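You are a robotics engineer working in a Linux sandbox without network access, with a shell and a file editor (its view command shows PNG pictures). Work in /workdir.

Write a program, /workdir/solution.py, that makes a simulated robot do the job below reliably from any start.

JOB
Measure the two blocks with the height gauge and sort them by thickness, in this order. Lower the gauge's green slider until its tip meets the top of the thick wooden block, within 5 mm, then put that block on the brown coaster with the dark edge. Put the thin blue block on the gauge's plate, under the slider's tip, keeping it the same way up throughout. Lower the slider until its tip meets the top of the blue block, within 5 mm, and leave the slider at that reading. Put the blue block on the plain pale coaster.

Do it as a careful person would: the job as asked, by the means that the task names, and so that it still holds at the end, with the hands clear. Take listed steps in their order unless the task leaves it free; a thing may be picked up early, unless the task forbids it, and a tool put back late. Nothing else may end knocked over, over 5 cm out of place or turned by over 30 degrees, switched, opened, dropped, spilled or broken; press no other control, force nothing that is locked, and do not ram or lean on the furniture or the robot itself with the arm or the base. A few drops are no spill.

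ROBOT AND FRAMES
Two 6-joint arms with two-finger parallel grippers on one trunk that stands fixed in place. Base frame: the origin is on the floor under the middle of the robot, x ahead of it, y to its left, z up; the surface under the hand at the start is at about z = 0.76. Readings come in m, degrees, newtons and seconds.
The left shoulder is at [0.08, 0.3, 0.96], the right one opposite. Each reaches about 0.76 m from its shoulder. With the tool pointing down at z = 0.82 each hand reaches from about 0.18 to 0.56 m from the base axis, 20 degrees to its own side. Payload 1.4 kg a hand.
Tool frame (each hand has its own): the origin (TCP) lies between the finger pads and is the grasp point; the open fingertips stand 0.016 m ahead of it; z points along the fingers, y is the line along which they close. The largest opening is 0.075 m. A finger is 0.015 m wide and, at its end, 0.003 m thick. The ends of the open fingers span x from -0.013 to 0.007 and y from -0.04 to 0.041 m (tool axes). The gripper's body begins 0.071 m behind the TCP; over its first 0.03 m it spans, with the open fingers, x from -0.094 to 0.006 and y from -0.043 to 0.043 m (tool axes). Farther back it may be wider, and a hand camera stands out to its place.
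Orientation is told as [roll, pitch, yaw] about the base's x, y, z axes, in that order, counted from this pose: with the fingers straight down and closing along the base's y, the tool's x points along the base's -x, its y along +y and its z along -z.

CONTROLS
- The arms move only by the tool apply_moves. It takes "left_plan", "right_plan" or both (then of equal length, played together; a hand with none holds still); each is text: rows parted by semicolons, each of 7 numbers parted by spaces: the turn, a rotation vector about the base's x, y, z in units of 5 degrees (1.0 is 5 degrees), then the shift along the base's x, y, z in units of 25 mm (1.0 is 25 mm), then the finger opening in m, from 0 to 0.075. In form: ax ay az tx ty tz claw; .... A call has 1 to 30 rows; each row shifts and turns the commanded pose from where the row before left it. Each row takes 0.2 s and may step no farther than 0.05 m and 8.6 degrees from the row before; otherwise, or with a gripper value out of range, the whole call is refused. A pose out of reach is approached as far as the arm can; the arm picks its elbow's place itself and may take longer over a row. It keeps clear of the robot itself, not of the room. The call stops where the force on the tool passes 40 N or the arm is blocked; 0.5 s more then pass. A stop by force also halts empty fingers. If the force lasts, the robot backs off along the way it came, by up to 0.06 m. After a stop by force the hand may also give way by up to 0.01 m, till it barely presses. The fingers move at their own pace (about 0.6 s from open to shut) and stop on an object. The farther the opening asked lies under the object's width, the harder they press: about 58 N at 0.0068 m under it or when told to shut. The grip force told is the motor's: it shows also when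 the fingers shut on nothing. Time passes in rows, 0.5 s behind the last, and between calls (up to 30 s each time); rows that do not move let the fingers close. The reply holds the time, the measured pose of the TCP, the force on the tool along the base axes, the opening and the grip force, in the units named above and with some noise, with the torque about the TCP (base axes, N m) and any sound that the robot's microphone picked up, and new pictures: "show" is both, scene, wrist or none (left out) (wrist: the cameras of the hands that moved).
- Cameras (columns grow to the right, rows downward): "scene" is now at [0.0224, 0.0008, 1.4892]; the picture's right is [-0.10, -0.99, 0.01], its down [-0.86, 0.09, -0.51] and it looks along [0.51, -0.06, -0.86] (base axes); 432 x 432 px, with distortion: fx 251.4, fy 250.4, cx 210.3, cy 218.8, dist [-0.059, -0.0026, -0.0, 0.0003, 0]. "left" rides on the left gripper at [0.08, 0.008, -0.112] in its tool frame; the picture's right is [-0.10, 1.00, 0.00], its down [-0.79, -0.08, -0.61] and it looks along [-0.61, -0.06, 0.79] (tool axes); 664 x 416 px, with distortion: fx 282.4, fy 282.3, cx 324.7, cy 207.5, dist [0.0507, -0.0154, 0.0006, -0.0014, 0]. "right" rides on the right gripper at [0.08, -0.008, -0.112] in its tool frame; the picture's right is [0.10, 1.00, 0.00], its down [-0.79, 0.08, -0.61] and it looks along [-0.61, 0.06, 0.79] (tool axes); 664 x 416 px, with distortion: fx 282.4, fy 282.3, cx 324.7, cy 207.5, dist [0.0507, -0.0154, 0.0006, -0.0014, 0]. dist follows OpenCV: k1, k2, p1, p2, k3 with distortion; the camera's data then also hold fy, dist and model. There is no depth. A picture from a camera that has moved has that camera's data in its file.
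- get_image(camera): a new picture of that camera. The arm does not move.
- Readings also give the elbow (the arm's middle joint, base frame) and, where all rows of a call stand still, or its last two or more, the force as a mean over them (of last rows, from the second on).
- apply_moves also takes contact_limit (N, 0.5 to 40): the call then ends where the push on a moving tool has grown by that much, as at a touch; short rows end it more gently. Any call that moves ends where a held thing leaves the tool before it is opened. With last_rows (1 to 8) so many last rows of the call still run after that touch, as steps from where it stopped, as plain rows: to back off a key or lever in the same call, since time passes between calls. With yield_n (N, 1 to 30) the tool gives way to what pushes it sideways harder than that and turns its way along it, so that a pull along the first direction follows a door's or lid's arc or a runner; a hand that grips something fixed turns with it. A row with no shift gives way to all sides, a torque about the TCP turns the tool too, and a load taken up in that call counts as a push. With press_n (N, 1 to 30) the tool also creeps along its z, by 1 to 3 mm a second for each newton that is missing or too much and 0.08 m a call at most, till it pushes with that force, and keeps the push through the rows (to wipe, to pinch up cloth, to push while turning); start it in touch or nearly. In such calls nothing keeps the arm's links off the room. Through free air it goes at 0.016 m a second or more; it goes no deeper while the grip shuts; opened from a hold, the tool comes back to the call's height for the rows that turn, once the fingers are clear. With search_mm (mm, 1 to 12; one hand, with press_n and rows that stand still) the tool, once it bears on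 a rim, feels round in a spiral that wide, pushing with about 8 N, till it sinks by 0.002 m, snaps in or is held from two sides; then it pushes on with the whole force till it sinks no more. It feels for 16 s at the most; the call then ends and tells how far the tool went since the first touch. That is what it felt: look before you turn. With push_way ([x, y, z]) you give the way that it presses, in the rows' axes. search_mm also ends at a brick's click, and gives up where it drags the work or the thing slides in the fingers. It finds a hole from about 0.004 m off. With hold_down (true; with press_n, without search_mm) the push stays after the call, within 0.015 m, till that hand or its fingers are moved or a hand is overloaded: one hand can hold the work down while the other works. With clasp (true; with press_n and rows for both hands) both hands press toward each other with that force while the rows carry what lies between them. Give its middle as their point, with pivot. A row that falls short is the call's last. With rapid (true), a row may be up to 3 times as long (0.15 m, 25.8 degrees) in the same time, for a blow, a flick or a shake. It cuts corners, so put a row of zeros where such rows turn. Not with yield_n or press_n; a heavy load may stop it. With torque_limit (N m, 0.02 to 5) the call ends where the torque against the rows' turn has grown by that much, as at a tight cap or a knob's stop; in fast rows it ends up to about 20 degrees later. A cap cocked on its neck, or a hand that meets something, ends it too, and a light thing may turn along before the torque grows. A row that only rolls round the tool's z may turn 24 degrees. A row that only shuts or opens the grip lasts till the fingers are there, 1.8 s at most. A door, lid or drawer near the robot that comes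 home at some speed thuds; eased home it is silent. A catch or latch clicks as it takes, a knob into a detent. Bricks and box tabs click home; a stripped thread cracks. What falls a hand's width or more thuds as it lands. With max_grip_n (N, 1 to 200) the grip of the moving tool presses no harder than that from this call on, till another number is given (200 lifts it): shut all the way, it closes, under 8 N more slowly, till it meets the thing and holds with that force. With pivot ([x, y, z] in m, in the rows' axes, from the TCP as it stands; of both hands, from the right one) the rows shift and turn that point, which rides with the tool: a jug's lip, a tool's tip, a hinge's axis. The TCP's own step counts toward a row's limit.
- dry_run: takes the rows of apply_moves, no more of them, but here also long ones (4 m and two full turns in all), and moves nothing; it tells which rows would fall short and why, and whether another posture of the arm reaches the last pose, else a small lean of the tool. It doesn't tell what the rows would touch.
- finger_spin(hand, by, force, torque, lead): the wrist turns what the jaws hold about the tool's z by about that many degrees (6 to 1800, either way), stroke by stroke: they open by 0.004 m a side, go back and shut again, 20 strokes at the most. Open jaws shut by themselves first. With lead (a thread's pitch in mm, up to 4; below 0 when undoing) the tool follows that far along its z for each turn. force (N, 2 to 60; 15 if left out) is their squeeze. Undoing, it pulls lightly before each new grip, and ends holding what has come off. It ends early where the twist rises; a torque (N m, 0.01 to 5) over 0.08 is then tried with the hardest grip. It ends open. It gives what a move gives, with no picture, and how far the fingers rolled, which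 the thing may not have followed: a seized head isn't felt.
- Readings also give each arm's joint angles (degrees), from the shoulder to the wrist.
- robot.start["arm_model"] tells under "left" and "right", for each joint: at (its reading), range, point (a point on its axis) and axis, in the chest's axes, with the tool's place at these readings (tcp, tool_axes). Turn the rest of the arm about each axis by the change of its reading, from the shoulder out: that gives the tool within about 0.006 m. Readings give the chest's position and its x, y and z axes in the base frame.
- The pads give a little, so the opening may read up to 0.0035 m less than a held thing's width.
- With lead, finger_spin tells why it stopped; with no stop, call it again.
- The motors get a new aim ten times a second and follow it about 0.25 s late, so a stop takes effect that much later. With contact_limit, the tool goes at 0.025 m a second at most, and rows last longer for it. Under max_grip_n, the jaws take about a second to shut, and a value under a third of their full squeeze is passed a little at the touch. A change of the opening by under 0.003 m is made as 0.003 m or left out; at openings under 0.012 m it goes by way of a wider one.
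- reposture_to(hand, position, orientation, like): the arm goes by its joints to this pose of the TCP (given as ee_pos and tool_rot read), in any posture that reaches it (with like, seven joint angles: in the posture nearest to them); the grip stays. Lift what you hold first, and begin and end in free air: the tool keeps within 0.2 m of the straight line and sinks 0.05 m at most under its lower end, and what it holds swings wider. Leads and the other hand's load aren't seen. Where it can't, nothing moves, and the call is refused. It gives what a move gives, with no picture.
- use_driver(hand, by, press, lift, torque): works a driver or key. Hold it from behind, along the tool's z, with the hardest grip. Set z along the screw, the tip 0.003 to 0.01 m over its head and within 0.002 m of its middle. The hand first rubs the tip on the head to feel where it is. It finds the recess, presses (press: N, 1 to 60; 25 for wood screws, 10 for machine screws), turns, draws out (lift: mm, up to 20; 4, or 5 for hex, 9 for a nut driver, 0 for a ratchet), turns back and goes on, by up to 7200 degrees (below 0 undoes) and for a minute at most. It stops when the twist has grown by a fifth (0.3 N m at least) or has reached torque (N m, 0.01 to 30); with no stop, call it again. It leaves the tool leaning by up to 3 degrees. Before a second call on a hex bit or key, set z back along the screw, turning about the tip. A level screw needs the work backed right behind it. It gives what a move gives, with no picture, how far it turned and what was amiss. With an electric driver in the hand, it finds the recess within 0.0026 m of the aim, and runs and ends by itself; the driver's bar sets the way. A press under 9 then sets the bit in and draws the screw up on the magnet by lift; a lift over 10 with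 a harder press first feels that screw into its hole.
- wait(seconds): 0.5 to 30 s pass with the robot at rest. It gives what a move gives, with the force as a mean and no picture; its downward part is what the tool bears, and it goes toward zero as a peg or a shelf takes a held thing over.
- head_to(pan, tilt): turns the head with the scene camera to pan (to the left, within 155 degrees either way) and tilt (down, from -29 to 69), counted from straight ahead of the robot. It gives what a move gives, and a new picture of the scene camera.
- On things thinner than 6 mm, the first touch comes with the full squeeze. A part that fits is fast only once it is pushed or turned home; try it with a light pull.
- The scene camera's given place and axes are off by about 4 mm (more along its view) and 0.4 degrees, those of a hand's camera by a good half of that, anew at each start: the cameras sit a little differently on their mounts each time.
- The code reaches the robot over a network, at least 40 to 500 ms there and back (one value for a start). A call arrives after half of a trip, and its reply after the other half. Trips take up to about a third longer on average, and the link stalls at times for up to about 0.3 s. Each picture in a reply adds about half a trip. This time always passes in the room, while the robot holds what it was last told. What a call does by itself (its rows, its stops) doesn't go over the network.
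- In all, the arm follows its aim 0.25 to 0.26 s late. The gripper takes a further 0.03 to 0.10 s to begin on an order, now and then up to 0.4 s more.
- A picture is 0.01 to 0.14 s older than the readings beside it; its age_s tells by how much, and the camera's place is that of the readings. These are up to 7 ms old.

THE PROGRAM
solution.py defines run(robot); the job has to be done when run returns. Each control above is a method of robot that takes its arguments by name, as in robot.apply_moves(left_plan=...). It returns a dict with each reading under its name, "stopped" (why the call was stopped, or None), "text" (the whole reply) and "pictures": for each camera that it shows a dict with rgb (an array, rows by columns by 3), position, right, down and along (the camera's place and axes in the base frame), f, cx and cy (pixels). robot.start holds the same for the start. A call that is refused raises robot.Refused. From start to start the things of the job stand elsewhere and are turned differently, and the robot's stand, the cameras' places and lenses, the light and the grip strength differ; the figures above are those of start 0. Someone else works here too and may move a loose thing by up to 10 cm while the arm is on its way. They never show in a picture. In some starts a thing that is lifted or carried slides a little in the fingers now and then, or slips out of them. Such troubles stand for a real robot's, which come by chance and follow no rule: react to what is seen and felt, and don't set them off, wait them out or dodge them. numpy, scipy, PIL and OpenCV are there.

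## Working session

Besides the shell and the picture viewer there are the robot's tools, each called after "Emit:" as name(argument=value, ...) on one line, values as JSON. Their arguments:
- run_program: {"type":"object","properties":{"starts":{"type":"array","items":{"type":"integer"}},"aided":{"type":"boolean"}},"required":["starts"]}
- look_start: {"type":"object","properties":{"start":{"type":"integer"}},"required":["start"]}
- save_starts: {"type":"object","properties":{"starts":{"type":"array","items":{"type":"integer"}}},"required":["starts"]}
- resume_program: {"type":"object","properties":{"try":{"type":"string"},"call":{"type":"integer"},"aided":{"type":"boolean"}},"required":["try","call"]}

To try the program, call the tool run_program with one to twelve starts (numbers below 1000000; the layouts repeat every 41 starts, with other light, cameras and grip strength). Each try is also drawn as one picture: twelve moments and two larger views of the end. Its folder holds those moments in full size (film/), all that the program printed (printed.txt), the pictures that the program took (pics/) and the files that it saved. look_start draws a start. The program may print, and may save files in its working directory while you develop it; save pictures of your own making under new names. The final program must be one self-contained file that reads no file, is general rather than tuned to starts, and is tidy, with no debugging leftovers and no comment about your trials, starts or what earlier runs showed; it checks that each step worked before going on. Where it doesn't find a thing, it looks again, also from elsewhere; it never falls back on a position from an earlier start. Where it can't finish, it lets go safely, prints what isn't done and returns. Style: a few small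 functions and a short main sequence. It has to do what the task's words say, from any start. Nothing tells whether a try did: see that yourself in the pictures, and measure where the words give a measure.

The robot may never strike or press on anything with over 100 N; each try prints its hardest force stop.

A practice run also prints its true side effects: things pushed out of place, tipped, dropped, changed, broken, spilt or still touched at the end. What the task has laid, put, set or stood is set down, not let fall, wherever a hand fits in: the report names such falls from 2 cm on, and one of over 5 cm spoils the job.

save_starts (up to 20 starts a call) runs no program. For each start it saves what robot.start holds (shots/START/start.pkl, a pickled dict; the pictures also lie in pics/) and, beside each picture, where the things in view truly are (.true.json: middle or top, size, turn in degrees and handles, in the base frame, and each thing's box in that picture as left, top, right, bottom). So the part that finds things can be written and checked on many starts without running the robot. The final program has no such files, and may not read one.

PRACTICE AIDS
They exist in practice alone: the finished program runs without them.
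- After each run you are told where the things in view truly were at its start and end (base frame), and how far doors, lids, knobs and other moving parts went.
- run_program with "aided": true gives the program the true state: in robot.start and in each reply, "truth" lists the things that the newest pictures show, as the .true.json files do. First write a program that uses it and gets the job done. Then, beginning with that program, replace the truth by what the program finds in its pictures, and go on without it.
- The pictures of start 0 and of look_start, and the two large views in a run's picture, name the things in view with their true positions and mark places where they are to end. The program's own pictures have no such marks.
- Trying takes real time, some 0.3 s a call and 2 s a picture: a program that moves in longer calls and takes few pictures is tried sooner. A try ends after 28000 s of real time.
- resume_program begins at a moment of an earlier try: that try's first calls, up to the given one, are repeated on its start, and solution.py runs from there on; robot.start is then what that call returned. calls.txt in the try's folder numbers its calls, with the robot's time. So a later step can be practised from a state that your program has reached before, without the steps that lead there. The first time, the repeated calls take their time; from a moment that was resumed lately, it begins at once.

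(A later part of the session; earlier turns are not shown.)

```bash
cd /workdir; cat src/c_plan.py src/d_arm.py
```

```text
# ---------------------------------------------------------------- planning

SIDES = {"left": 1, "right": -1}
DOWN = np.diag([-1.0, 1, -1, 1])
OPENING = {"wood": 0.075, "blue": 0.068, "slider": 0.045}
STAND_OFF, HOVER, BLOCKED = 0.065, 0.014, 100
# Along a finger: z, its least x and its thickness.
FINGER = np.array([(-0.068, -0.09, 0.026), (-0.05, -0.09, 0.024), (-0.036, -0.054, 0.018), (-0.022, -0.039, 0.013),
                   (-0.008, -0.025, 0.009), (0.005, -0.013, 0.005), (0.016, -0.003, 0.003)])


def pointing(azimuth, tilt):
    """The fingers lean from straight down toward the azimuth and close along a level line."""
    return turn("z", azimuth) @ turn("y", -np.asarray(tilt, float)) @ DOWN


def finger_points(opening, side):
    stations = [(z, np.interp(z, FINGER[:, 0], FINGER[:, 1]), np.interp(z, FINGER[:, 0], FINGER[:, 2]))
                for z in (0.016, 0.01, 0.004, -0.003, -0.01, -0.018, -0.027, -0.036, -0.043, -0.05, -0.062)]
    return np.array([(x, side * (opening / 2 + y), z) for z, least, thickness in stations
                     for x in np.linspace(least, 0.008, 2 + int((0.008 - least) / 0.016)) for y in (0, thickness)])


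def hand_balls(opening):
    """Rows (x, y, z, radius) that cover the gripper and its camera; a margin grows toward the wrist."""
    balls = [(*point, 0) for side in (-1, 1) for point in finger_points(opening, side)]
    balls += [(x, y, -0.077, 0.007) for x in np.linspace(-0.087, 0, 7) for y in np.linspace(-0.038, 0.038, 7)]
    balls += [(-0.045, 0, z, 0.03) for z in (-0.11, -0.135, -0.16)] + [(-0.083, 0, -0.095, 0.014)]
    balls += [(x, 0, -0.12, 0.011) for x in (0, 0.017, 0.034, 0.051)] + [(0.073, y, -0.122, 0.015) for y in (-0.008, 0.008)]
    balls = np.array(balls)
    balls[:, 3] += 0.03 * np.maximum(norm(balls[:, :3], axis=1) - 0.04, 0)
    return balls


def base_of(side):
    return shift(0.06, 0.3 * SIDES[side])


def posture(side, tools):
    """For tool poses: the degrees that each joint has left to its limit, and points along the arm."""
    wrist = (tools @ shift(-0.0445, 0, -0.1655))[:, :3, 3]
    shoulder = base_of(side)[:3, 3] + [0, 0, 0.96]
    outward = (wrist - shoulder) * [1, 1, 0]
    outward /= norm(outward, axis=1, keepdims=True)
    across, up = np.cross([0, 0, 1], outward), np.array([0, 0, 1.0])
    dot = lambda a, b: (a * b).sum(-1)
    direction = lambda angle: outward * np.sin(angle)[:, None] + up * np.cos(angle)[:, None]
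    x, y, z = (tools[:, :3, k] for k in range(3))
    last = np.arctan2(-dot(z, outward), -z[:, 2]) + np.pi
    span = wrist - 0.0743 * direction(last) - shoulder - 0.02 * outward
    length = norm(span, axis=1)
    bend = np.arccos(np.clip((length ** 2 - 0.264 ** 2 - 0.252 ** 2) / (2 * 0.264 * 0.252), -1, 1))
    upper = np.arctan2(dot(span, outward), span[:, 2]) - np.arctan2(0.252 * np.sin(bend), 0.264 + 0.252 * np.cos(bend))
    pivot = direction(last - np.pi / 2)
    slack = np.degrees([np.radians(140) - np.abs(np.arctan2(outward[:, 1], outward[:, 0])), upper + np.radians(85),
                        bend - np.radians(25) - 5 * np.maximum(length - 0.516, 0), np.radians(158) - bend,
                        np.radians(85) - np.abs(last - upper - bend + np.radians(-13.8)),
                        np.radians(75) - np.abs(np.arcsin(dot(z, across).clip(-1, 1))),
                        np.radians(112) - np.abs(np.arctan2(dot(y, pivot), -dot(x, pivot)))])
    elbow = shoulder + 0.02 * outward + 0.264 * direction(upper)
    knuckle = wrist - 0.0743 * direction(last)
    return slack, np.stack([wrist + 0.05 * pivot, wrist, knuckle, (knuckle + elbow) / 2, elbow], 1)


def crowding(points, radii, world, room):
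    """A cost for each set of balls that grows as they come near anything; BLOCKED or more at a touch."""
    cost = np.zeros(len(points))
    for name, pose in world.items():
        local = transform(np.float32(inv(pose)), np.float32(points))
        for part in SHAPES[name]:
            gaps = part.distance(local) - radii
            for gap in (gaps[:, group].min(1, initial=1) for group in (radii == 0, radii > 0)):
                cost += np.exp(-gap.clip(-0.005) / room) + BLOCKED * (gap < -0.001) * (1 - 50 * gap)
    return cost


def strain(side, tools, opening, world, load=np.zeros((0, 3)), room=0.005):
    """The cost of each tool pose: near a joint's limit, or near things with the hand, the arm or the load."""
    flat = tools.reshape(-1, 4, 4)
    slack, links = posture(side, flat)
    cost = (np.exp(-slack.clip(0) / 12) + BLOCKED * (slack < 0) * (1 - slack / 10)).sum(0)
    balls = np.vstack([hand_balls(opening), np.c_[load, np.zeros(len(load))]])
    reached = np.flatnonzero(cost < BLOCKED)
    for rows in np.split(reached, range(200, len(reached), 200)):
        points = np.concatenate([transform(flat[rows], balls[:, :3]), links[rows, :4]], 1)
        cost[rows] += crowding(points, np.float32(np.r_[balls[:, 3], [0.042] * 4]), world, room)
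    return cost.reshape(tools.shape[:-2])


def access(side, tools, opening, world):
    """The cost of coming to each tool pose along the fingers."""
    cost = strain(side, tools, opening, world)
    for back in STAND_OFF * np.array([0.2, 0.45, 0.7, 1]):
        free = cost < BLOCKED
        cost[free] = np.maximum(cost[free], strain(side, tools[free] @ shift(z=-back), opening, world))
    return cost


def grips(name):
    """Tool poses in a block's frame for a grip from its -x end, and the cost of each for being off its middle."""
    if name == "wood":
        tilt, ahead = grid([-15, 0, 15, 30, 45, 60, 70], [-0.032, -0.023, 0, 0.025])
        return shift(ahead, 0, HEIGHT[name] - 0.022) @ pointing(0, tilt), 0.3 * (ahead / 0.03) ** 2
    tilt, ahead = grid([-15, 0, 15, 30, 40, 48, 56, 63], [-0.013, -0.007, 0, 0.008])
    tips = transform(pointing(0, tilt), np.array([(x, 0, 0.016) for x in (-0.003, 0.008)]))
    return (shift(ahead - tips[:, :, 0].mean(1), 0, 0.004 - tips[:, :, 2].min(1)) @ pointing(0, tilt),
            0.3 * (ahead / 0.013) ** 2)


def slider_grips():
    """Tool poses in the slider's frame across its knob and, at a cost, across its steel arm."""
    about, lean, roll, out = grid(range(-30, 91, 15), range(-15, 76, 15), [0, 180], [0.038, 0.045])
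    knob = shift(0.095, -out, 0.0255) @ turn("y", -about) @ pointing(90, lean) @ turn("z", roll)
    tilt, roll, along = grid(range(0, 76, 15), [0, 180], [0.03, 0.05])
    steel = shift(along, 0, 0.025) @ pointing(0, tilt) @ turn("z", roll)
    return np.concatenate([knob, steel]), np.repeat([0, 4], [len(knob), len(steel)])


def way_out(world, name, poses):
    """Shifts that free a block: out from under the tip where that is close over it, then up."""
    tips = (inv(poses) @ world["slider"])[..., :3, 3] - [0, 0, 0.03]
    covered = np.any(SHAPES[name][0].distance(tips * [1, 1, 0] + [0, 0, 0.008]) < 0.02) and np.min(tips[..., 2]) < HEIGHT[name]
    out = covered * max(0.055 + np.mean((inv(world["gauge"]) @ poses)[..., 0, 3]), 0) * -world["gauge"][:3, 0]
    return [shift(*out)] * bool(covered) + [shift(*out) @ shift(z=HOVER)]


def block_points(name):
    return EDGES[name][::2, :3]


def handling(side, world, name, poses, tools):
    """The cost of taking a block from, or setting it at, each of the poses with each of the grips."""
    others, way, points = without(world, name), way_out(world, name, poses), block_points(name)
    cost = access(side, poses[:, None] @ tools, OPENING[name], others)
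    for step in way:
        free = cost < BLOCKED
        cost[free] += 0.5 * strain(side, (step @ poses[:, None] @ tools)[free], WIDTH[name], others)
    return cost + crowding(transform(way[-1] @ poses, points), np.zeros(len(points)), others, 0.005)[:, None]


def swing(side, a, b):
    """The turn of the hand against its arm between two sets of poses, in degrees."""
    against = lambda poses: heading(poses) - np.degrees(np.arctan2(*(poses - base_of(side))[:, 1::-1, 3].T))
    return np.abs((against(b) - against(a)[:, None] + 180) % 360 - 180)


def turned(pose, step=15):
    return pose @ turn("z", np.arange(0, 360, step))


def lay_bys(world, name):
    """Free places on the plate and on the bench where a block can stand for a new grip."""
    places = transform(world["gauge"], np.array([(-0.048, 0, 0), (-0.04, -0.052, 0), (-0.04, -0.15, 0), (0.07, -0.16, 0),
                                                 (-0.04, -0.25, 0), (0.07, -0.27, 0), (0, -0.36, 0)]))
    poses = resting(world, name, places[:, 0], places[:, 1], np.full(len(places), heading(world["gauge"])))
    lying = [other for other in (*RADIUS, *WIDTH) if other not in (name, "slider")]
    return [pose for pose in poses if all(apart(pose, world[other]) > 0.085 for other in lying)]


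def plan_carry(world, name, goal):
    """The arm and the grip for moving a block, and its pose at a lay-by if it needs a new grip on the way."""
    tools, looseness = grips(name)

    def costs(poses):
        return poses, {side: handling(side, world, name, poses, tools) for side in SIDES}

    def hop(start, end):
        swings = [swing(side, start[0], end[0])[..., None] for side in SIDES]
        return np.array([start[1][side][:, None] + end[1][side] + looseness + (turn / 150) ** 2 + BLOCKED * (turn > 135)
                         for side, turn in zip(SIDES, swings)])

    here, there = costs(turned(world[name], SYMMETRY[name])), costs(turned(goal))
    plans = [(hop(here, there), None)]
    if plans[0][0].min() > 3.5:
        for pose in lay_bys(world, name):
            between = costs(turned(pose))
            onward = hop(between, there).min((0, 2, 3)).reshape(-1, SYMMETRY[name] // 15).min(0)
            plans.append((hop(here, between) + np.resize(onward, 24)[:, None] - 1, between[0]))
    cost, stops = min(plans, key=lambda plan: plan[0].min())
    if cost.min() >= BLOCKED:
        raise Trouble(f"no way found to move the {name} block")
    side, end, stop, grip = np.unravel_index(cost.argmin(), cost.shape)
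    return list(SIDES)[side], inv(world[name]) @ here[0][end] @ tools[grip], None if stops is None else stops[stop], cost.min()


def plan_slide(world, travel):
    """The arm and the grip for moving the slider up by the travel."""
    tools, penalty = slider_grips()
    stages = [dict(world, slider=shift(z=travel * share) @ world["slider"]) for share in (0, 0.5, 1)]
    cost = np.array([sum(access(side, stage["slider"] @ tools, OPENING["slider"], stage) for stage in stages)
                     for side in SIDES]) + penalty
    if cost.min() >= BLOCKED:
        raise Trouble("no way found to the slider")
    side, grip = np.unravel_index(cost.argmin(), cost.shape)
    return list(SIDES)[side], tools[grip], cost.min() / 3


def sweep(side, start, end, shares):
    """Poses between two tool poses, going round the arm's base."""
    ends = inv(base_of(side)) @ np.array([start, end])
    angles = np.degrees(np.arctan2(ends[:, 1, 3], ends[:, 0, 3]))
    first, last = turn("z", -angles) @ ends
    between = nudged(first, shares[:, None] * difference(first, last))
    return base_of(side) @ turn("z", angles[0] + shares * (angles[1] - angles[0])) @ between


def plan_route(side, start, end, opening, world, load=np.zeros((0, 3))):
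    """Poses from start to end, bent away from whatever is near; a load is kept low."""
    def paths(bends, count):
        shares = np.linspace(0, 1, count)
        waves = np.sin(np.pi * np.outer(shares, [1, 2, 3]))
        return shift(*np.moveaxis(waves @ bends.reshape(-1, 3, 3), -1, 0)) @ sweep(side, start, end, shares)

    def cost(bends, _):
        poses = paths(bends, 22)
        rise = (poses[..., 2, 3] - max(start[2, 3], end[2, 3])).clip(0).max(1)
        return (strain(side, poses, opening, world, load, 0.012).mean(1)
                + 2 * norm(bends * np.repeat([1, 2, 3], 3), axis=1) + 20 * rise * (len(load) > 0))

    size = min(0.06, 0.3 * norm(difference(start, end)[:3]))
    for spread in (size, 2 * size):
        bends = anneal(cost, np.zeros(9), spread * np.repeat([1, 0.4, 0.2], 3), 30, 5)
        poses = paths(bends, 60)[0]
        if strain(side, poses[4:-4], opening, world, load).max() < BLOCKED:
            return poses
    raise Trouble("no free route found")


def parking(side):
    return shift(0.2, 0.5 * SIDES[side], 1.02) @ pointing(55 * SIDES[side], 30)


def plan_view(side, world, point):
    """A roomy tool pose from which the hand's camera sees what is round the point."""
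    azimuth, tilt, back = grid(range(0, 360, 15), [15, 30, 45], [0.16, 0.2])
    tools = shift(*point) @ pointing(azimuth, tilt) @ shift(z=-back)
    return tools[(strain(side, tools, 0.075, world, room=0.03) + np.abs(tilt - 35) / 60 + 3 * back).argmin()]


# ---------------------------------------------------------------- moving

SLOW, BRISK = 0.007, 0.025


class Arm:
    """One arm. Its true tool pose is the reading times an error that the hand's camera measures."""

    def __init__(self, robot, side):
        self.robot, self.side = robot, side
        self.error, self.calibrated, self.opening = np.eye(4), False, 0.075
        self.note(robot.start)
        self.aim = self.reading

    @property
    def pose(self):
        return self.reading @ self.error

    def note(self, reply):
        angles = Rotation.from_euler("xyz", reply[self.side + "_tool_rot"], degrees=True)
        self.reading = shift(*reply[self.side + "_ee_pos"]) @ spin(angles.as_rotvec()) @ DOWN
        self.width = reply[self.side + "_gripper_width"]

    def send(self, steps, **options):
        for first in range(0, len(steps), 30):
            rows = [[*np.degrees(step[3:]) / 5, *step[:3] / 0.025, self.opening] for step in steps[first:first + 30]]
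            plan = ";".join(" ".join(f"{value:.4f}" for value in row) for row in rows)
            reply = self.robot.apply_moves(**{self.side + "_plan": plan}, **options)
            self.note(reply)
            if reply["stopped"]:
                self.aim = self.reading
                raise Trouble(reply["stopped"])
            for step in steps[first:first + 30]:
                self.aim = nudged(self.aim, step)
        return reply

    def shift_by(self, step, pace=SLOW):
        count = int(max(norm(step[:3]) / pace, norm(step[3:]) / 0.06)) + 1
        self.send(np.tile(step / count, (count, 1)))

    def follow(self, poses, pace):
        """Move along dense poses; the aim keeps its lead over the hand, which bears the load."""
        poses = np.concatenate([[self.reading], poses[1:] @ inv(self.error)])
        steps = difference(poses[:-1], poses[1:])
        rows = np.cumsum(np.maximum(norm(steps[:, :3], axis=1) / pace, norm(steps[:, 3:], axis=1) / 0.08))
        poses = poses[[0, *np.flatnonzero(np.diff(rows.astype(int))) + 1, -1]]
        self.send(difference(poses[:-1], poses[1:]))

    def go(self, target, within=0.0015, tries=5):
        """Move straight to a pose, and correct until the soft arm is there."""
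        for _ in range(tries):
            step = difference(self.reading, target @ inv(self.error))
            if norm(step[:3]) < within and norm(step[3:]) < 8 * within:
                return
            self.shift_by(step)
        if norm(difference(self.pose, target)[:3]) > within + 0.006:
            raise Trouble(f"the {self.side} hand is held up")

    def travel(self, target, world, load=np.zeros((0, 3))):
        poses = plan_route(self.side, self.pose, target, self.width, world, load)
        self.follow(poses, 2 * SLOW if len(load) else BRISK)

    def relax(self):
        self.shift_by(difference(self.aim, self.reading))

    def press_down(self, most):
        """Go down until something bears the hand or its load; says whether that was within the distance."""
        start, sunk = self.reading, 0.0
        while sunk < most:
            self.shift_by(difference(self.aim, shift(z=-sunk - 0.012) @ start), 0.004)
            before, sunk = sunk, start[2, 3] - self.reading[2, 3]
            if sunk - before < 0.001:
                break
        self.relax()
        return sunk < most

    def set_fingers(self, opening):
        self.opening = opening
        self.send(np.zeros((1, 6)))

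    def view(self):
        view = View(self.send(np.zeros((1, 6)), show="wrist")["pictures"][self.side])
        body = np.transpose(grid([-0.094, 0.006], [-0.06, 0.06], [-0.062, -0.085]))
        for points in (body, finger_points(self.width, -1), finger_points(self.width, 1)):
            view.blank(transform(self.reading, points))
        view.pose = self.pose @ inv(self.reading) @ view.pose
        return view
```

```bash
cd /workdir; cat src/e_job.py src/z_dev.py build.sh dev/sv.py dev/ov.py dev/tv.py
```

```text
# ---------------------------------------------------------------- the job

SEEN = 0.42
FIXED, UPRIGHT = np.zeros(6), np.array([0, 0, 0.005, 0, 0, 0])
FLAT, FREE = np.array([0.004, 0.004, 0, 0, 0, 0.08]), np.repeat([0.004, 0.05], 3)


class Cell:
    """The robot and what it knows of the things on the bench."""

    def __init__(self, robot):
        self.robot, self.head = robot, robot.start["head pan, tilt"]
        self.arms = {side: Arm(robot, side) for side in SIDES}
        self.world = {"robot": np.eye(4)}
        self.held = None

    # Looking

    def find(self, view, name, near, radius):
        """Note where the picture shows a thing, if it does."""
        trial = dict(self.world)
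        trial[name] = search(view, self.world, name, near, radius)
        refine(view, trial, {name: FLAT})
        score = view.match(name, trial[name][None], trial)[0][0]
        if score > SEEN:
            self.world[name] = trial[name]
        return score > SEEN

    def find_gauge(self, view):
        world, before = self.world, self.world.get("gauge")
        if not self.find(view, "gauge", shift(0.4, 0, BENCH) if before is None else before, 0.7):
            return False
        world["bench"] = world["gauge"]
        sliders = world["gauge"] @ shift(z=np.arange(PLATE, PLATE + 0.112, 0.001))
        seen = sliders[view.match("slider", sliders, without(world, "slider"))[0].argmax()]
        known = seen if before is None else world["gauge"] @ inv(before) @ world["slider"]
        world["slider"] = known if abs(known[2, 3] - seen[2, 3]) < 0.01 else seen
        return True

    def survey(self):
        """With the arms aside, find every thing with the head's camera, turning the head if need be."""
        missing = ["gauge", "wood", "blue", "brown", "pale"]
        for pan, tilt in (0, 0), (-25, 0), (25, -10), (-50, -10), (50, -15):
            reply = self.robot.head_to(pan=self.head[0] + pan, tilt=self.head[1] + tilt)
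            view = View(reply["pictures"]["scene"])
            if "gauge" in missing and not self.find_gauge(view):
                continue
            missing = [name for name in missing if name != "gauge"
                       and not self.find(view, name, self.world.get(name, self.world["gauge"]), 0.6)]
            if not missing:
                return
        raise Trouble("not found: " + ", ".join(missing))

    def look(self, arm, *wanted):
        """Correct the arm's error and the places of the things from a picture of the hand's camera."""
        view, world, tool = arm.view(), self.world, arm.pose
        mount, spread = inv(view.pose) @ tool, np.repeat([0.003, 0.015] if arm.calibrated else [0.007, 0.05], 3)
        carried = [self.held[0]] if self.held else []
        names = [name for name in without(world, "robot", "bench", *carried)]
        tool = inv(nudged(tool, align(view, world, names, tool, spread))) @ tool
        tool = arm.pose @ tool
        view.pose = tool @ inv(mount)
        found = [self.find(view, name, world[name], 0.04) for name in wanted if name in SYMMETRY and name != "gauge"]
        if self.held:
            world[self.held[0]] = tool @ inv(self.held[1])
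        spreads = {name: FLAT * (1 if name in wanted else 0.4) for name in names}
        refine(view, world, dict(spreads, camera=spread, gauge=FIXED, slider=UPRIGHT), tool)
        arm.error, arm.calibrated = inv(arm.reading) @ view.pose @ mount, True
        if self.held:
            self.look_at_load(view, arm)
        return all(found) and all(view.match(name, world[name][None], world)[0][0] > SEEN for name in wanted)

    def look_at_load(self, view, arm):
        """See how the block lies in the fingers now."""
        world, (name, grip) = self.world, self.held
        world[name] = arm.pose @ inv(grip)
        world[name] = nudged(world[name], align(view, world, [name], world[name], FREE))
        refine(view, world, {name: FREE / 2})
        self.held = name, inv(world[name]) @ arm.pose

    def inspect(self, arm, *wanted):
        """Look at the gauge from close by."""
        arm.travel(plan_view(arm.side, self.world, (self.world["gauge"] @ shift(0.03, 0, 0.08))[:3, 3]), self.world)
        if not self.look(arm, "gauge", *wanted):
            raise Trouble("the gauge does not look as expected")

    # Handling

    def take(self, arm, name, grip):
        """Shut the fingers on a thing, with the grip given in the thing's frame."""
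        world = self.world
        arm.set_fingers(OPENING[name])
        for _ in range(3):
            expected = world[name] @ grip
            arm.travel(expected @ shift(z=-STAND_OFF), world)
            if not self.look(arm, name):
                raise Trouble(f"{name} is no longer where it was")
            target = world[name] @ grip
            if access(arm.side, target[None], OPENING[name], world)[0] >= BLOCKED:
                raise Trouble(f"no room to grip {name}")
            if norm(difference(arm.pose, target @ shift(z=-STAND_OFF))[:3]) < 0.02:
                break
        arm.go(target @ shift(z=-0.04), 0.003)
        arm.go(target @ shift(z=-0.008), 0.003)
        arm.go(target, tries=3)
        arm.set_fingers(0)
        if not 0.4 * WIDTH[name] < arm.width < WIDTH[name] + 0.004:
            raise Trouble(f"the fingers missed {name}")

    def let_go(self, arm, opening):
        self.held = None
        arm.set_fingers(opening)
        arm.shift_by(difference(arm.pose, arm.pose @ shift(z=-STAND_OFF)))

    def lift(self, arm, name):
        start = arm.pose
        self.held = name, inv(self.world[name]) @ start
        for step in way_out(self.world, name, self.world[name]):
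            arm.go(step @ start, 0.003, 7)

    def deliver(self, arm, name, places):
        """Set the held block down at the best of the poses that places() gives, as last seen."""
        world = self.world
        for attempt in range(4):
            grip = self.held[1]
            world[name] = arm.pose @ inv(grip)
            poses, support = places()
            turns = swing(arm.side, world[name][None], poses)[0]
            cost = handling(arm.side, world, name, poses, grip[None])[:, 0] + BLOCKED * (turns > 135)
            cost += turns / 20 if attempt else (turns / 150) ** 2
            if cost.min() >= BLOCKED:
                raise Trouble(f"no room to set {name} down")
            pose = poses[cost.argmin()]
            *inward, hover = [step @ pose @ grip for step in way_out(world, name, pose)]
            if attempt and apart(arm.pose, hover) < 0.02:
                break
            arm.travel(hover, without(world, name), transform(inv(grip), block_points(name)))
            arm.go(hover, 0.004)
            self.look(arm, *support)
        arm.go(hover, 0.002)
        for target in inward:
            arm.go(target, 0.004)
        arm.shift_by(difference(arm.pose, pose @ grip))
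        if not arm.press_down(0.03):
            raise Trouble(f"nothing bears {name}")
        world[name] = pose
        self.let_go(arm, OPENING[name])

    def move_slider(self, arm, grip, height):
        """Take the slider to a height; on its way down, until the tip meets something there."""
        self.take(arm, "slider", grip)
        travel, start = height - self.world["slider"][2, 3], arm.pose
        if travel > 0:
            arm.go(shift(z=travel) @ start, 0.006, 10)
            arm.relax()
        else:
            arm.shift_by(np.array([0, 0, travel, 0, 0, 0]), 0.005)
            arm.press_down(0.015)
        self.world["slider"] = shift(z=arm.pose[2, 3] - start[2, 3]) @ self.world["slider"]
        self.let_go(arm, OPENING["slider"])

    def stand_aside(self):
        """Put down whatever is held, and park the arms where they hide nothing."""
        for arm in self.arms.values():
            if arm.opening == 0:
                if self.held and arm.width > 0.01:
                    arm.press_down(0.1)
                self.let_go(arm, 0.075)
            if apart(arm.pose, parking(arm.side)) > 0.04:
                if "gauge" not in self.world:
                    arm.shift_by(np.array([0, 0, max(1.0 - arm.pose[2, 3], 0), 0, 0, 0]), BRISK)
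                arm.travel(parking(arm.side), self.world)
                arm.aim = arm.reading

    # Judging

    def spot(self, goal):
        """Where a block belongs: under the gauge's tip, or on a coaster."""
        if goal == "gauge":
            return self.world["gauge"] @ shift(-0.002, 0, PLATE)
        return shift(*self.world[goal][:2, 3], BENCH + HEIGHT[goal]) @ turn("z", heading(self.world["gauge"]))

    def lies_on(self, name, goal):
        return apart(self.world[name], self.spot(goal)) < (0.011 if goal == "gauge" else 0.014)

    def gap(self, name):
        """How far the tip is over the top of the block, were that on the plate."""
        return self.world["slider"][2, 3] - BENCH - PLATE - HEIGHT[name]


def keep_trying(cell, step, *arguments):
    """Survey the bench and work on a step until the step says that it is done."""
    for _ in range(8):
        try:
            cell.stand_aside()
            cell.survey()
            if step(cell, *arguments):
                return True
        except (Trouble, cell.robot.Refused) as trouble:
            print("trying again:", trouble)
    return False


def put(cell, name, goal):
    """One go at moving a block to its goal; true if it is there already."""
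    if cell.lies_on(name, goal):
        return True
    if goal == "gauge" and cell.gap(name) < 0.006:
        height = BENCH + PLATE + 0.104
        side, grip, _ = plan_slide(cell.world, height - cell.world["slider"][2, 3])
        cell.inspect(cell.arms[side])
        cell.move_slider(cell.arms[side], grip, height)
        return False
    side, grip, lay_by, _ = plan_carry(cell.world, name, cell.spot(goal))
    arm = cell.arms[side]
    if not arm.calibrated:
        cell.inspect(arm)
    cell.take(arm, name, grip)
    cell.lift(arm, name)
    cell.deliver(arm, name, lambda: (turned(cell.spot(goal)), [goal]) if lay_by is None else (lay_by[None], []))
    return False


def measure(cell, name):
    """One go at lowering the tip onto a block under it; true if the tip is then seen on the block."""
    if not put(cell, name, "gauge"):
        return False
    side, grip, _ = plan_slide(cell.world, -cell.gap(name))
    arm = cell.arms[side]
    cell.inspect(arm, "slider", name)
    if cell.lies_on(name, "gauge"):
        cell.move_slider(arm, grip, BENCH + PLATE + HEIGHT[name])
        cell.inspect(arm, "slider", name)
    return cell.lies_on(name, "gauge") and abs(cell.gap(name)) < 0.003


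def run(robot):
    cell = Cell(robot)
    steps = [("measure the wooden block", measure, "wood"),
             ("put the wooden block on the brown coaster", put, "wood", "brown"),
             ("measure the blue block", measure, "blue"),
             ("put the blue block on the pale coaster", put, "blue", "pale"),
             ("see that the wooden block is still on the brown coaster", put, "wood", "brown")]
    while steps and keep_trying(cell, *steps[0][1:]):
        steps.pop(0)
    cell.stand_aside()
    print("not done: " + "; ".join(step[0] for step in steps) if steps else "done")


# ================= development logging (not part of the final program)
import pickle, time, traceback
np.set_printoptions(precision=1, suppress=True, linewidth=200)
_LOG, _T, _VIEWS = [], {}, []
_NAMES = {'wood block': 'wood', 'printed mounting block': 'blue', 'coaster': 'brown', 'birch coaster blank': 'pale'}
def _fresh(r):
    for x in r.get('truth') or []:
        if x['name'] in _NAMES:
            n = _NAMES[x['name']]; new = (*x['centre'][:2], x['foot_top_z'][0], x['yaw'], x['tilt'])
            if n in _T and np.hypot(new[0] - _T[n][0], new[1] - _T[n][1]) > .004 or n in _T and abs(new[4] - _T[n][4]) > 2: print('      TRUTH', n, _T[n], '->', new); _T[n] = new
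            _T.setdefault(n, new)
        if x['name'] == 'gauge slider':
            if abs(_T.get('now', 0) - x['now']) > .0004: print('      TRUTH reading %.1f' % (110 - x['now'] * 1000)); _T['now'] = x['now']
class _Proxy:
    def __init__(s, r): s._r = r; s.start = r.start; s.Refused = r.Refused; s.n = 0; s.t = 0; _fresh(r.start)
    def __getattr__(s, k):
        def f(**kw):
            r = getattr(s._r, k)(**kw); s.n += 1; s.t = r.get('t', s.t); _fresh(r); _LOG.append((k, kw, {a: b for a, b in r.items() if a not in ('pictures', 'text')}))
            if r.get('pictures'): _Proxy.pic = list(r['pictures'].values())[0]
            return r
        return f
def _wrap(cls, name, after):
    old = getattr(cls, name)
    def new(self, *a, **k):
        try: res = old(self, *a, **k)
        except Trouble as e: print('   [%d] %s TROUBLE %s' % (_P.n, name, e)); raise
        after(self, res, *a, **k); return res
    setattr(cls, name, new)
def _fmt(W): return ' '.join('%s(%.0f %.0f %.0f %.0f)' % (n[:2], *(W[n][:3, 3] * 1000), heading(W[n])) for n in ('gauge', 'wood', 'blue', 'brown', 'pale') if n in W) + (' rd %.1f' % ((W['slider'][2, 3] - .795) * 1000) if 'slider' in W else '')
_oldinit = View.__init__
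def _vinit(self, p): _oldinit(self, p); View.last = self
View.__init__ = _vinit
def _scores(W):
    v = View.last; return ' '.join('%s %.2f/%.2f' % (n[:2], *[x[0] for x in v.match(n, W[n][None], W)]) for n in W if n in EDGES and n != 'robot')
def _keep(tag, c, before=None): _VIEWS.append(dict(tag='%d %s' % (_P.n, tag), pic=_Proxy.pic, pose=View.last.pose, usable=np.packbits(View.last.usable), world=dict(c.world), before=before, truth=dict(_T)))
def _e(d): return '%s %s' % (d[:3] * 1000, np.degrees(d[3:]))
_oldlook = Cell.look
def _look(c, arm, *w):
    before = dict(world=dict(c.world), held=c.held, error=arm.error, calibrated=arm.calibrated, reading=arm.reading, width=arm.width, side=arm.side, wanted=w)
    res = _oldlook(c, arm, *w); _keep('look %s %s' % (arm.side, w), c, before)
    print('  [%d] look %s %s -> %s E %s | %s\n        %s' % (_P.n, arm.side, w, res, _e(difference(np.eye(4), arm.error)), _scores(c.world), _fmt(c.world)), ('grip change ' + _e(difference(inv(before['held'][1]), inv(c.held[1])))) if c.held else '')
    return res
Cell.look = _look
_wrap(Cell, 'survey', lambda c, r: (_keep('survey', c), print('[%d] t=%.0f survey %s | %s' % (_P.n, _P.t, _fmt(c.world), _scores(c.world)))))
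_wrap(Cell, 'take', lambda c, r, arm, n, g: print('  [%d] took %s %s width %.1f off %s' % (_P.n, n, arm.side, arm.width * 1000, _e(difference(c.world[n] @ g, arm.pose)))))
_wrap(Cell, 'lift', lambda c, r, arm, n: print('  [%d] lifted width %.1f lead %s' % (_P.n, arm.width * 1000, _e(difference(arm.reading, arm.aim)))))
_wrap(Cell, 'deliver', lambda c, r, arm, n, p: print('  [%d] delivered' % _P.n, _fmt(c.world)))
_wrap(Cell, 'move_slider', lambda c, r, arm, g, h: print('  [%d] slid' % _P.n, _fmt(c.world)))
_wrap(Arm, 'travel', lambda a, r, t, *k: print('    [%d] travel %s to %s off %s' % (_P.n, a.side, t[:3, 3] * 1000, _e(difference(t, a.pose)))))
_wrap(Arm, 'go', lambda a, r, t, *k, **kw: print('    [%d] go off %s' % (_P.n, _e(difference(t, a.pose)))))
_wrap(Arm, 'press_down', lambda a, r, m: print('    [%d] pressed %s at %s' % (_P.n, r, a.pose[:3, 3] * 1000)))
_pc, _ps, _run = plan_carry, plan_slide, run
def plan_carry(W, n, g):
    r = _pc(W, n, g); print('  plan carry', n, r[0], 'tilt %.0f' % np.degrees(np.arccos(-r[1][2, 2])), r[1][:3, 3] * 1000, None if r[2] is None else r[2][:3, 3] * 1000, *r[3:]); return r
def plan_slide(W, t):
    r = _ps(W, t); print('  plan slide', r[0], r[1][:3, 2], r[1][:3, 3] * 1000, *r[2:]); return r
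def run(robot):
    global _P
    _P = _Proxy(robot); t = time.process_time()
    try: _run(_P)
    except Exception: traceback.print_exc(); print(traceback.format_exc())
    finally:
        print('calls', _P.n, 'sim time', _P.t, 'cpu %.0f' % (time.process_time() - t)); pickle.dump(dict(log=_LOG, views=_VIEWS), open('log.pkl', 'wb'))
#!/bin/bash
cd /workdir; cat src/[a-e]_*.py > core.py
if [ "$1" = final ]; then cp core.py solution.py; else cat core.py src/z_dev.py > solution.py; fi
python -c "import ast;ast.parse(open('/workdir/solution.py').read())"; wc -l core.py
import sys,pickle; sys.path.insert(0,'/workdir/dev')
exec(open('/workdir/core.py').read()); exec(open('/workdir/dev/ov.py').read())
from view import sheet
np.set_printoptions(precision=3,suppress=True,linewidth=180)
import glob
def load(run): return pickle.load(open(glob.glob(f'/workdir/runs/{run}*/log.pkl')[0],'rb'))
def view_of(d):
    v=View(d['pic']); v.pose=d['pose']; v.usable=np.unpackbits(d['usable'])[:v.usable.size].reshape(v.usable.shape); return v
if __name__=='__main__':
    V=load(sys.argv[1])['views']; sel=[int(a) for a in sys.argv[2:]]
    items=[]
    for d in V:
        if sel and int(d['tag'].split()[0]) not in sel: continue
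        v=view_of(d); im=overlay(v,d['world'],3,(120,120,340,258)) if 'survey' in d['tag'] else overlay(v,d['world'])
        items.append((d['tag'],im))
    print([t for t,_ in items]); sheet(items[:8],'/workdir/m0.png',2)
import numpy as np, cv2
def rgb_of(v):
    g=v.colour[...,0]; return np.uint8(np.clip(np.exp(np.dstack([g+v.colour[...,1],g,g+v.colour[...,2]]))-8,0,255))
def overlay(v,W,s=1,box=None,col=(255,0,255),im=None):
    if im is None:
        im=rgb_of(v); im[v.usable==0]//=2
        im=cv2.resize(im,None,fx=s,fy=s,interpolation=cv2.INTER_CUBIC)
    for n in W:
        if n in('robot','bench'): continue
        l=v.outline(n,W[n][None],{k:p for k,p in W.items() if k!='bench'})
        for u in l.pixel[l.seen]: cv2.circle(im,tuple(int(x) for x in np.round((u+.5)*s-.5)),0 if s<3 else 1,col,-1)
    if box is not None: im=im[box[1]*s:box[3]*s,box[0]*s:box[2]*s]
    return im
import sys,time,pickle; sys.path.insert(0,'/workdir/dev')
from lay import layout
exec(open('/workdir/src/a_geometry.py').read()+open('/workdir/src/b_vision.py').read())
np.set_printoptions(precision=3,suppress=True,linewidth=180)
def true_world(s):
    L=layout(s); g=shift(*L['gauge'][:2],BENCH)@turn('z',L['gauge'][2])@shift(-.035)
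    W={'robot':np.eye(4),'gauge':g,'bench':g,'slider':g@shift(z=.1435)}
    for n in('brown','pale'): W[n]=shift(*L[n],BENCH)
    W['blue']=shift(*L['blue'][:2],BENCH)@turn('z',L['blue'][2]); W['wood']=g@shift(-.005,0,PLATE)@turn('z',90)
    return W
FLAT=np.array([.005,.005,0,0,0,.1])
if __name__=='__main__':
  for s in map(int,sys.argv[1:]) if sys.argv[1:] else range(40):
    st=pickle.load(open(f'/workdir/shots/{s}/start.pkl','rb')); v=View(st['pictures']['scene']); T=true_world(s); W={'robot':np.eye(4)}; t=time.time(); out=''
    for n in('gauge','brown','pale','blue','wood'):
        near,rad=(shift(.45,0,BENCH),.55) if n=='gauge' else (W['gauge'],.55) if n!='wood' else (W['gauge']@shift(0,0,PLATE)@turn('z',90),.12)
        W[n]=search(v,W,n,near,rad); refine(v,W,{n:FLAT})
        if n=='gauge':
            W['bench']=W['gauge']; zs=W[n]@shift(z=np.arange(.035,.15,.002)); W['slider']=zs[v.match('slider',zs,W)[0].argmax()]; refine(v,W,{'slider':np.array([0,0,.005,0,0,0])})
            out+='sl %5.1f |'%((W['slider'][2,3]-.9035)*1000)
        sc,sh=v.match(n,W[n][None],W); per={'gauge':360,'wood':180,'blue':90}.get(n,1e-3)
        out+=' %s %.2f/%.2f %4.0f %4.0f %4.0f |'%(n[:2],sc[0],sh[0],*((W[n]-T[n])[:2,3]*1000),(heading(W[n])-heading(T[n])+per/2)%per-per/2)
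    print('%2d'%s,out,'%.1fs'%(time.time()-t),flush=True)
```

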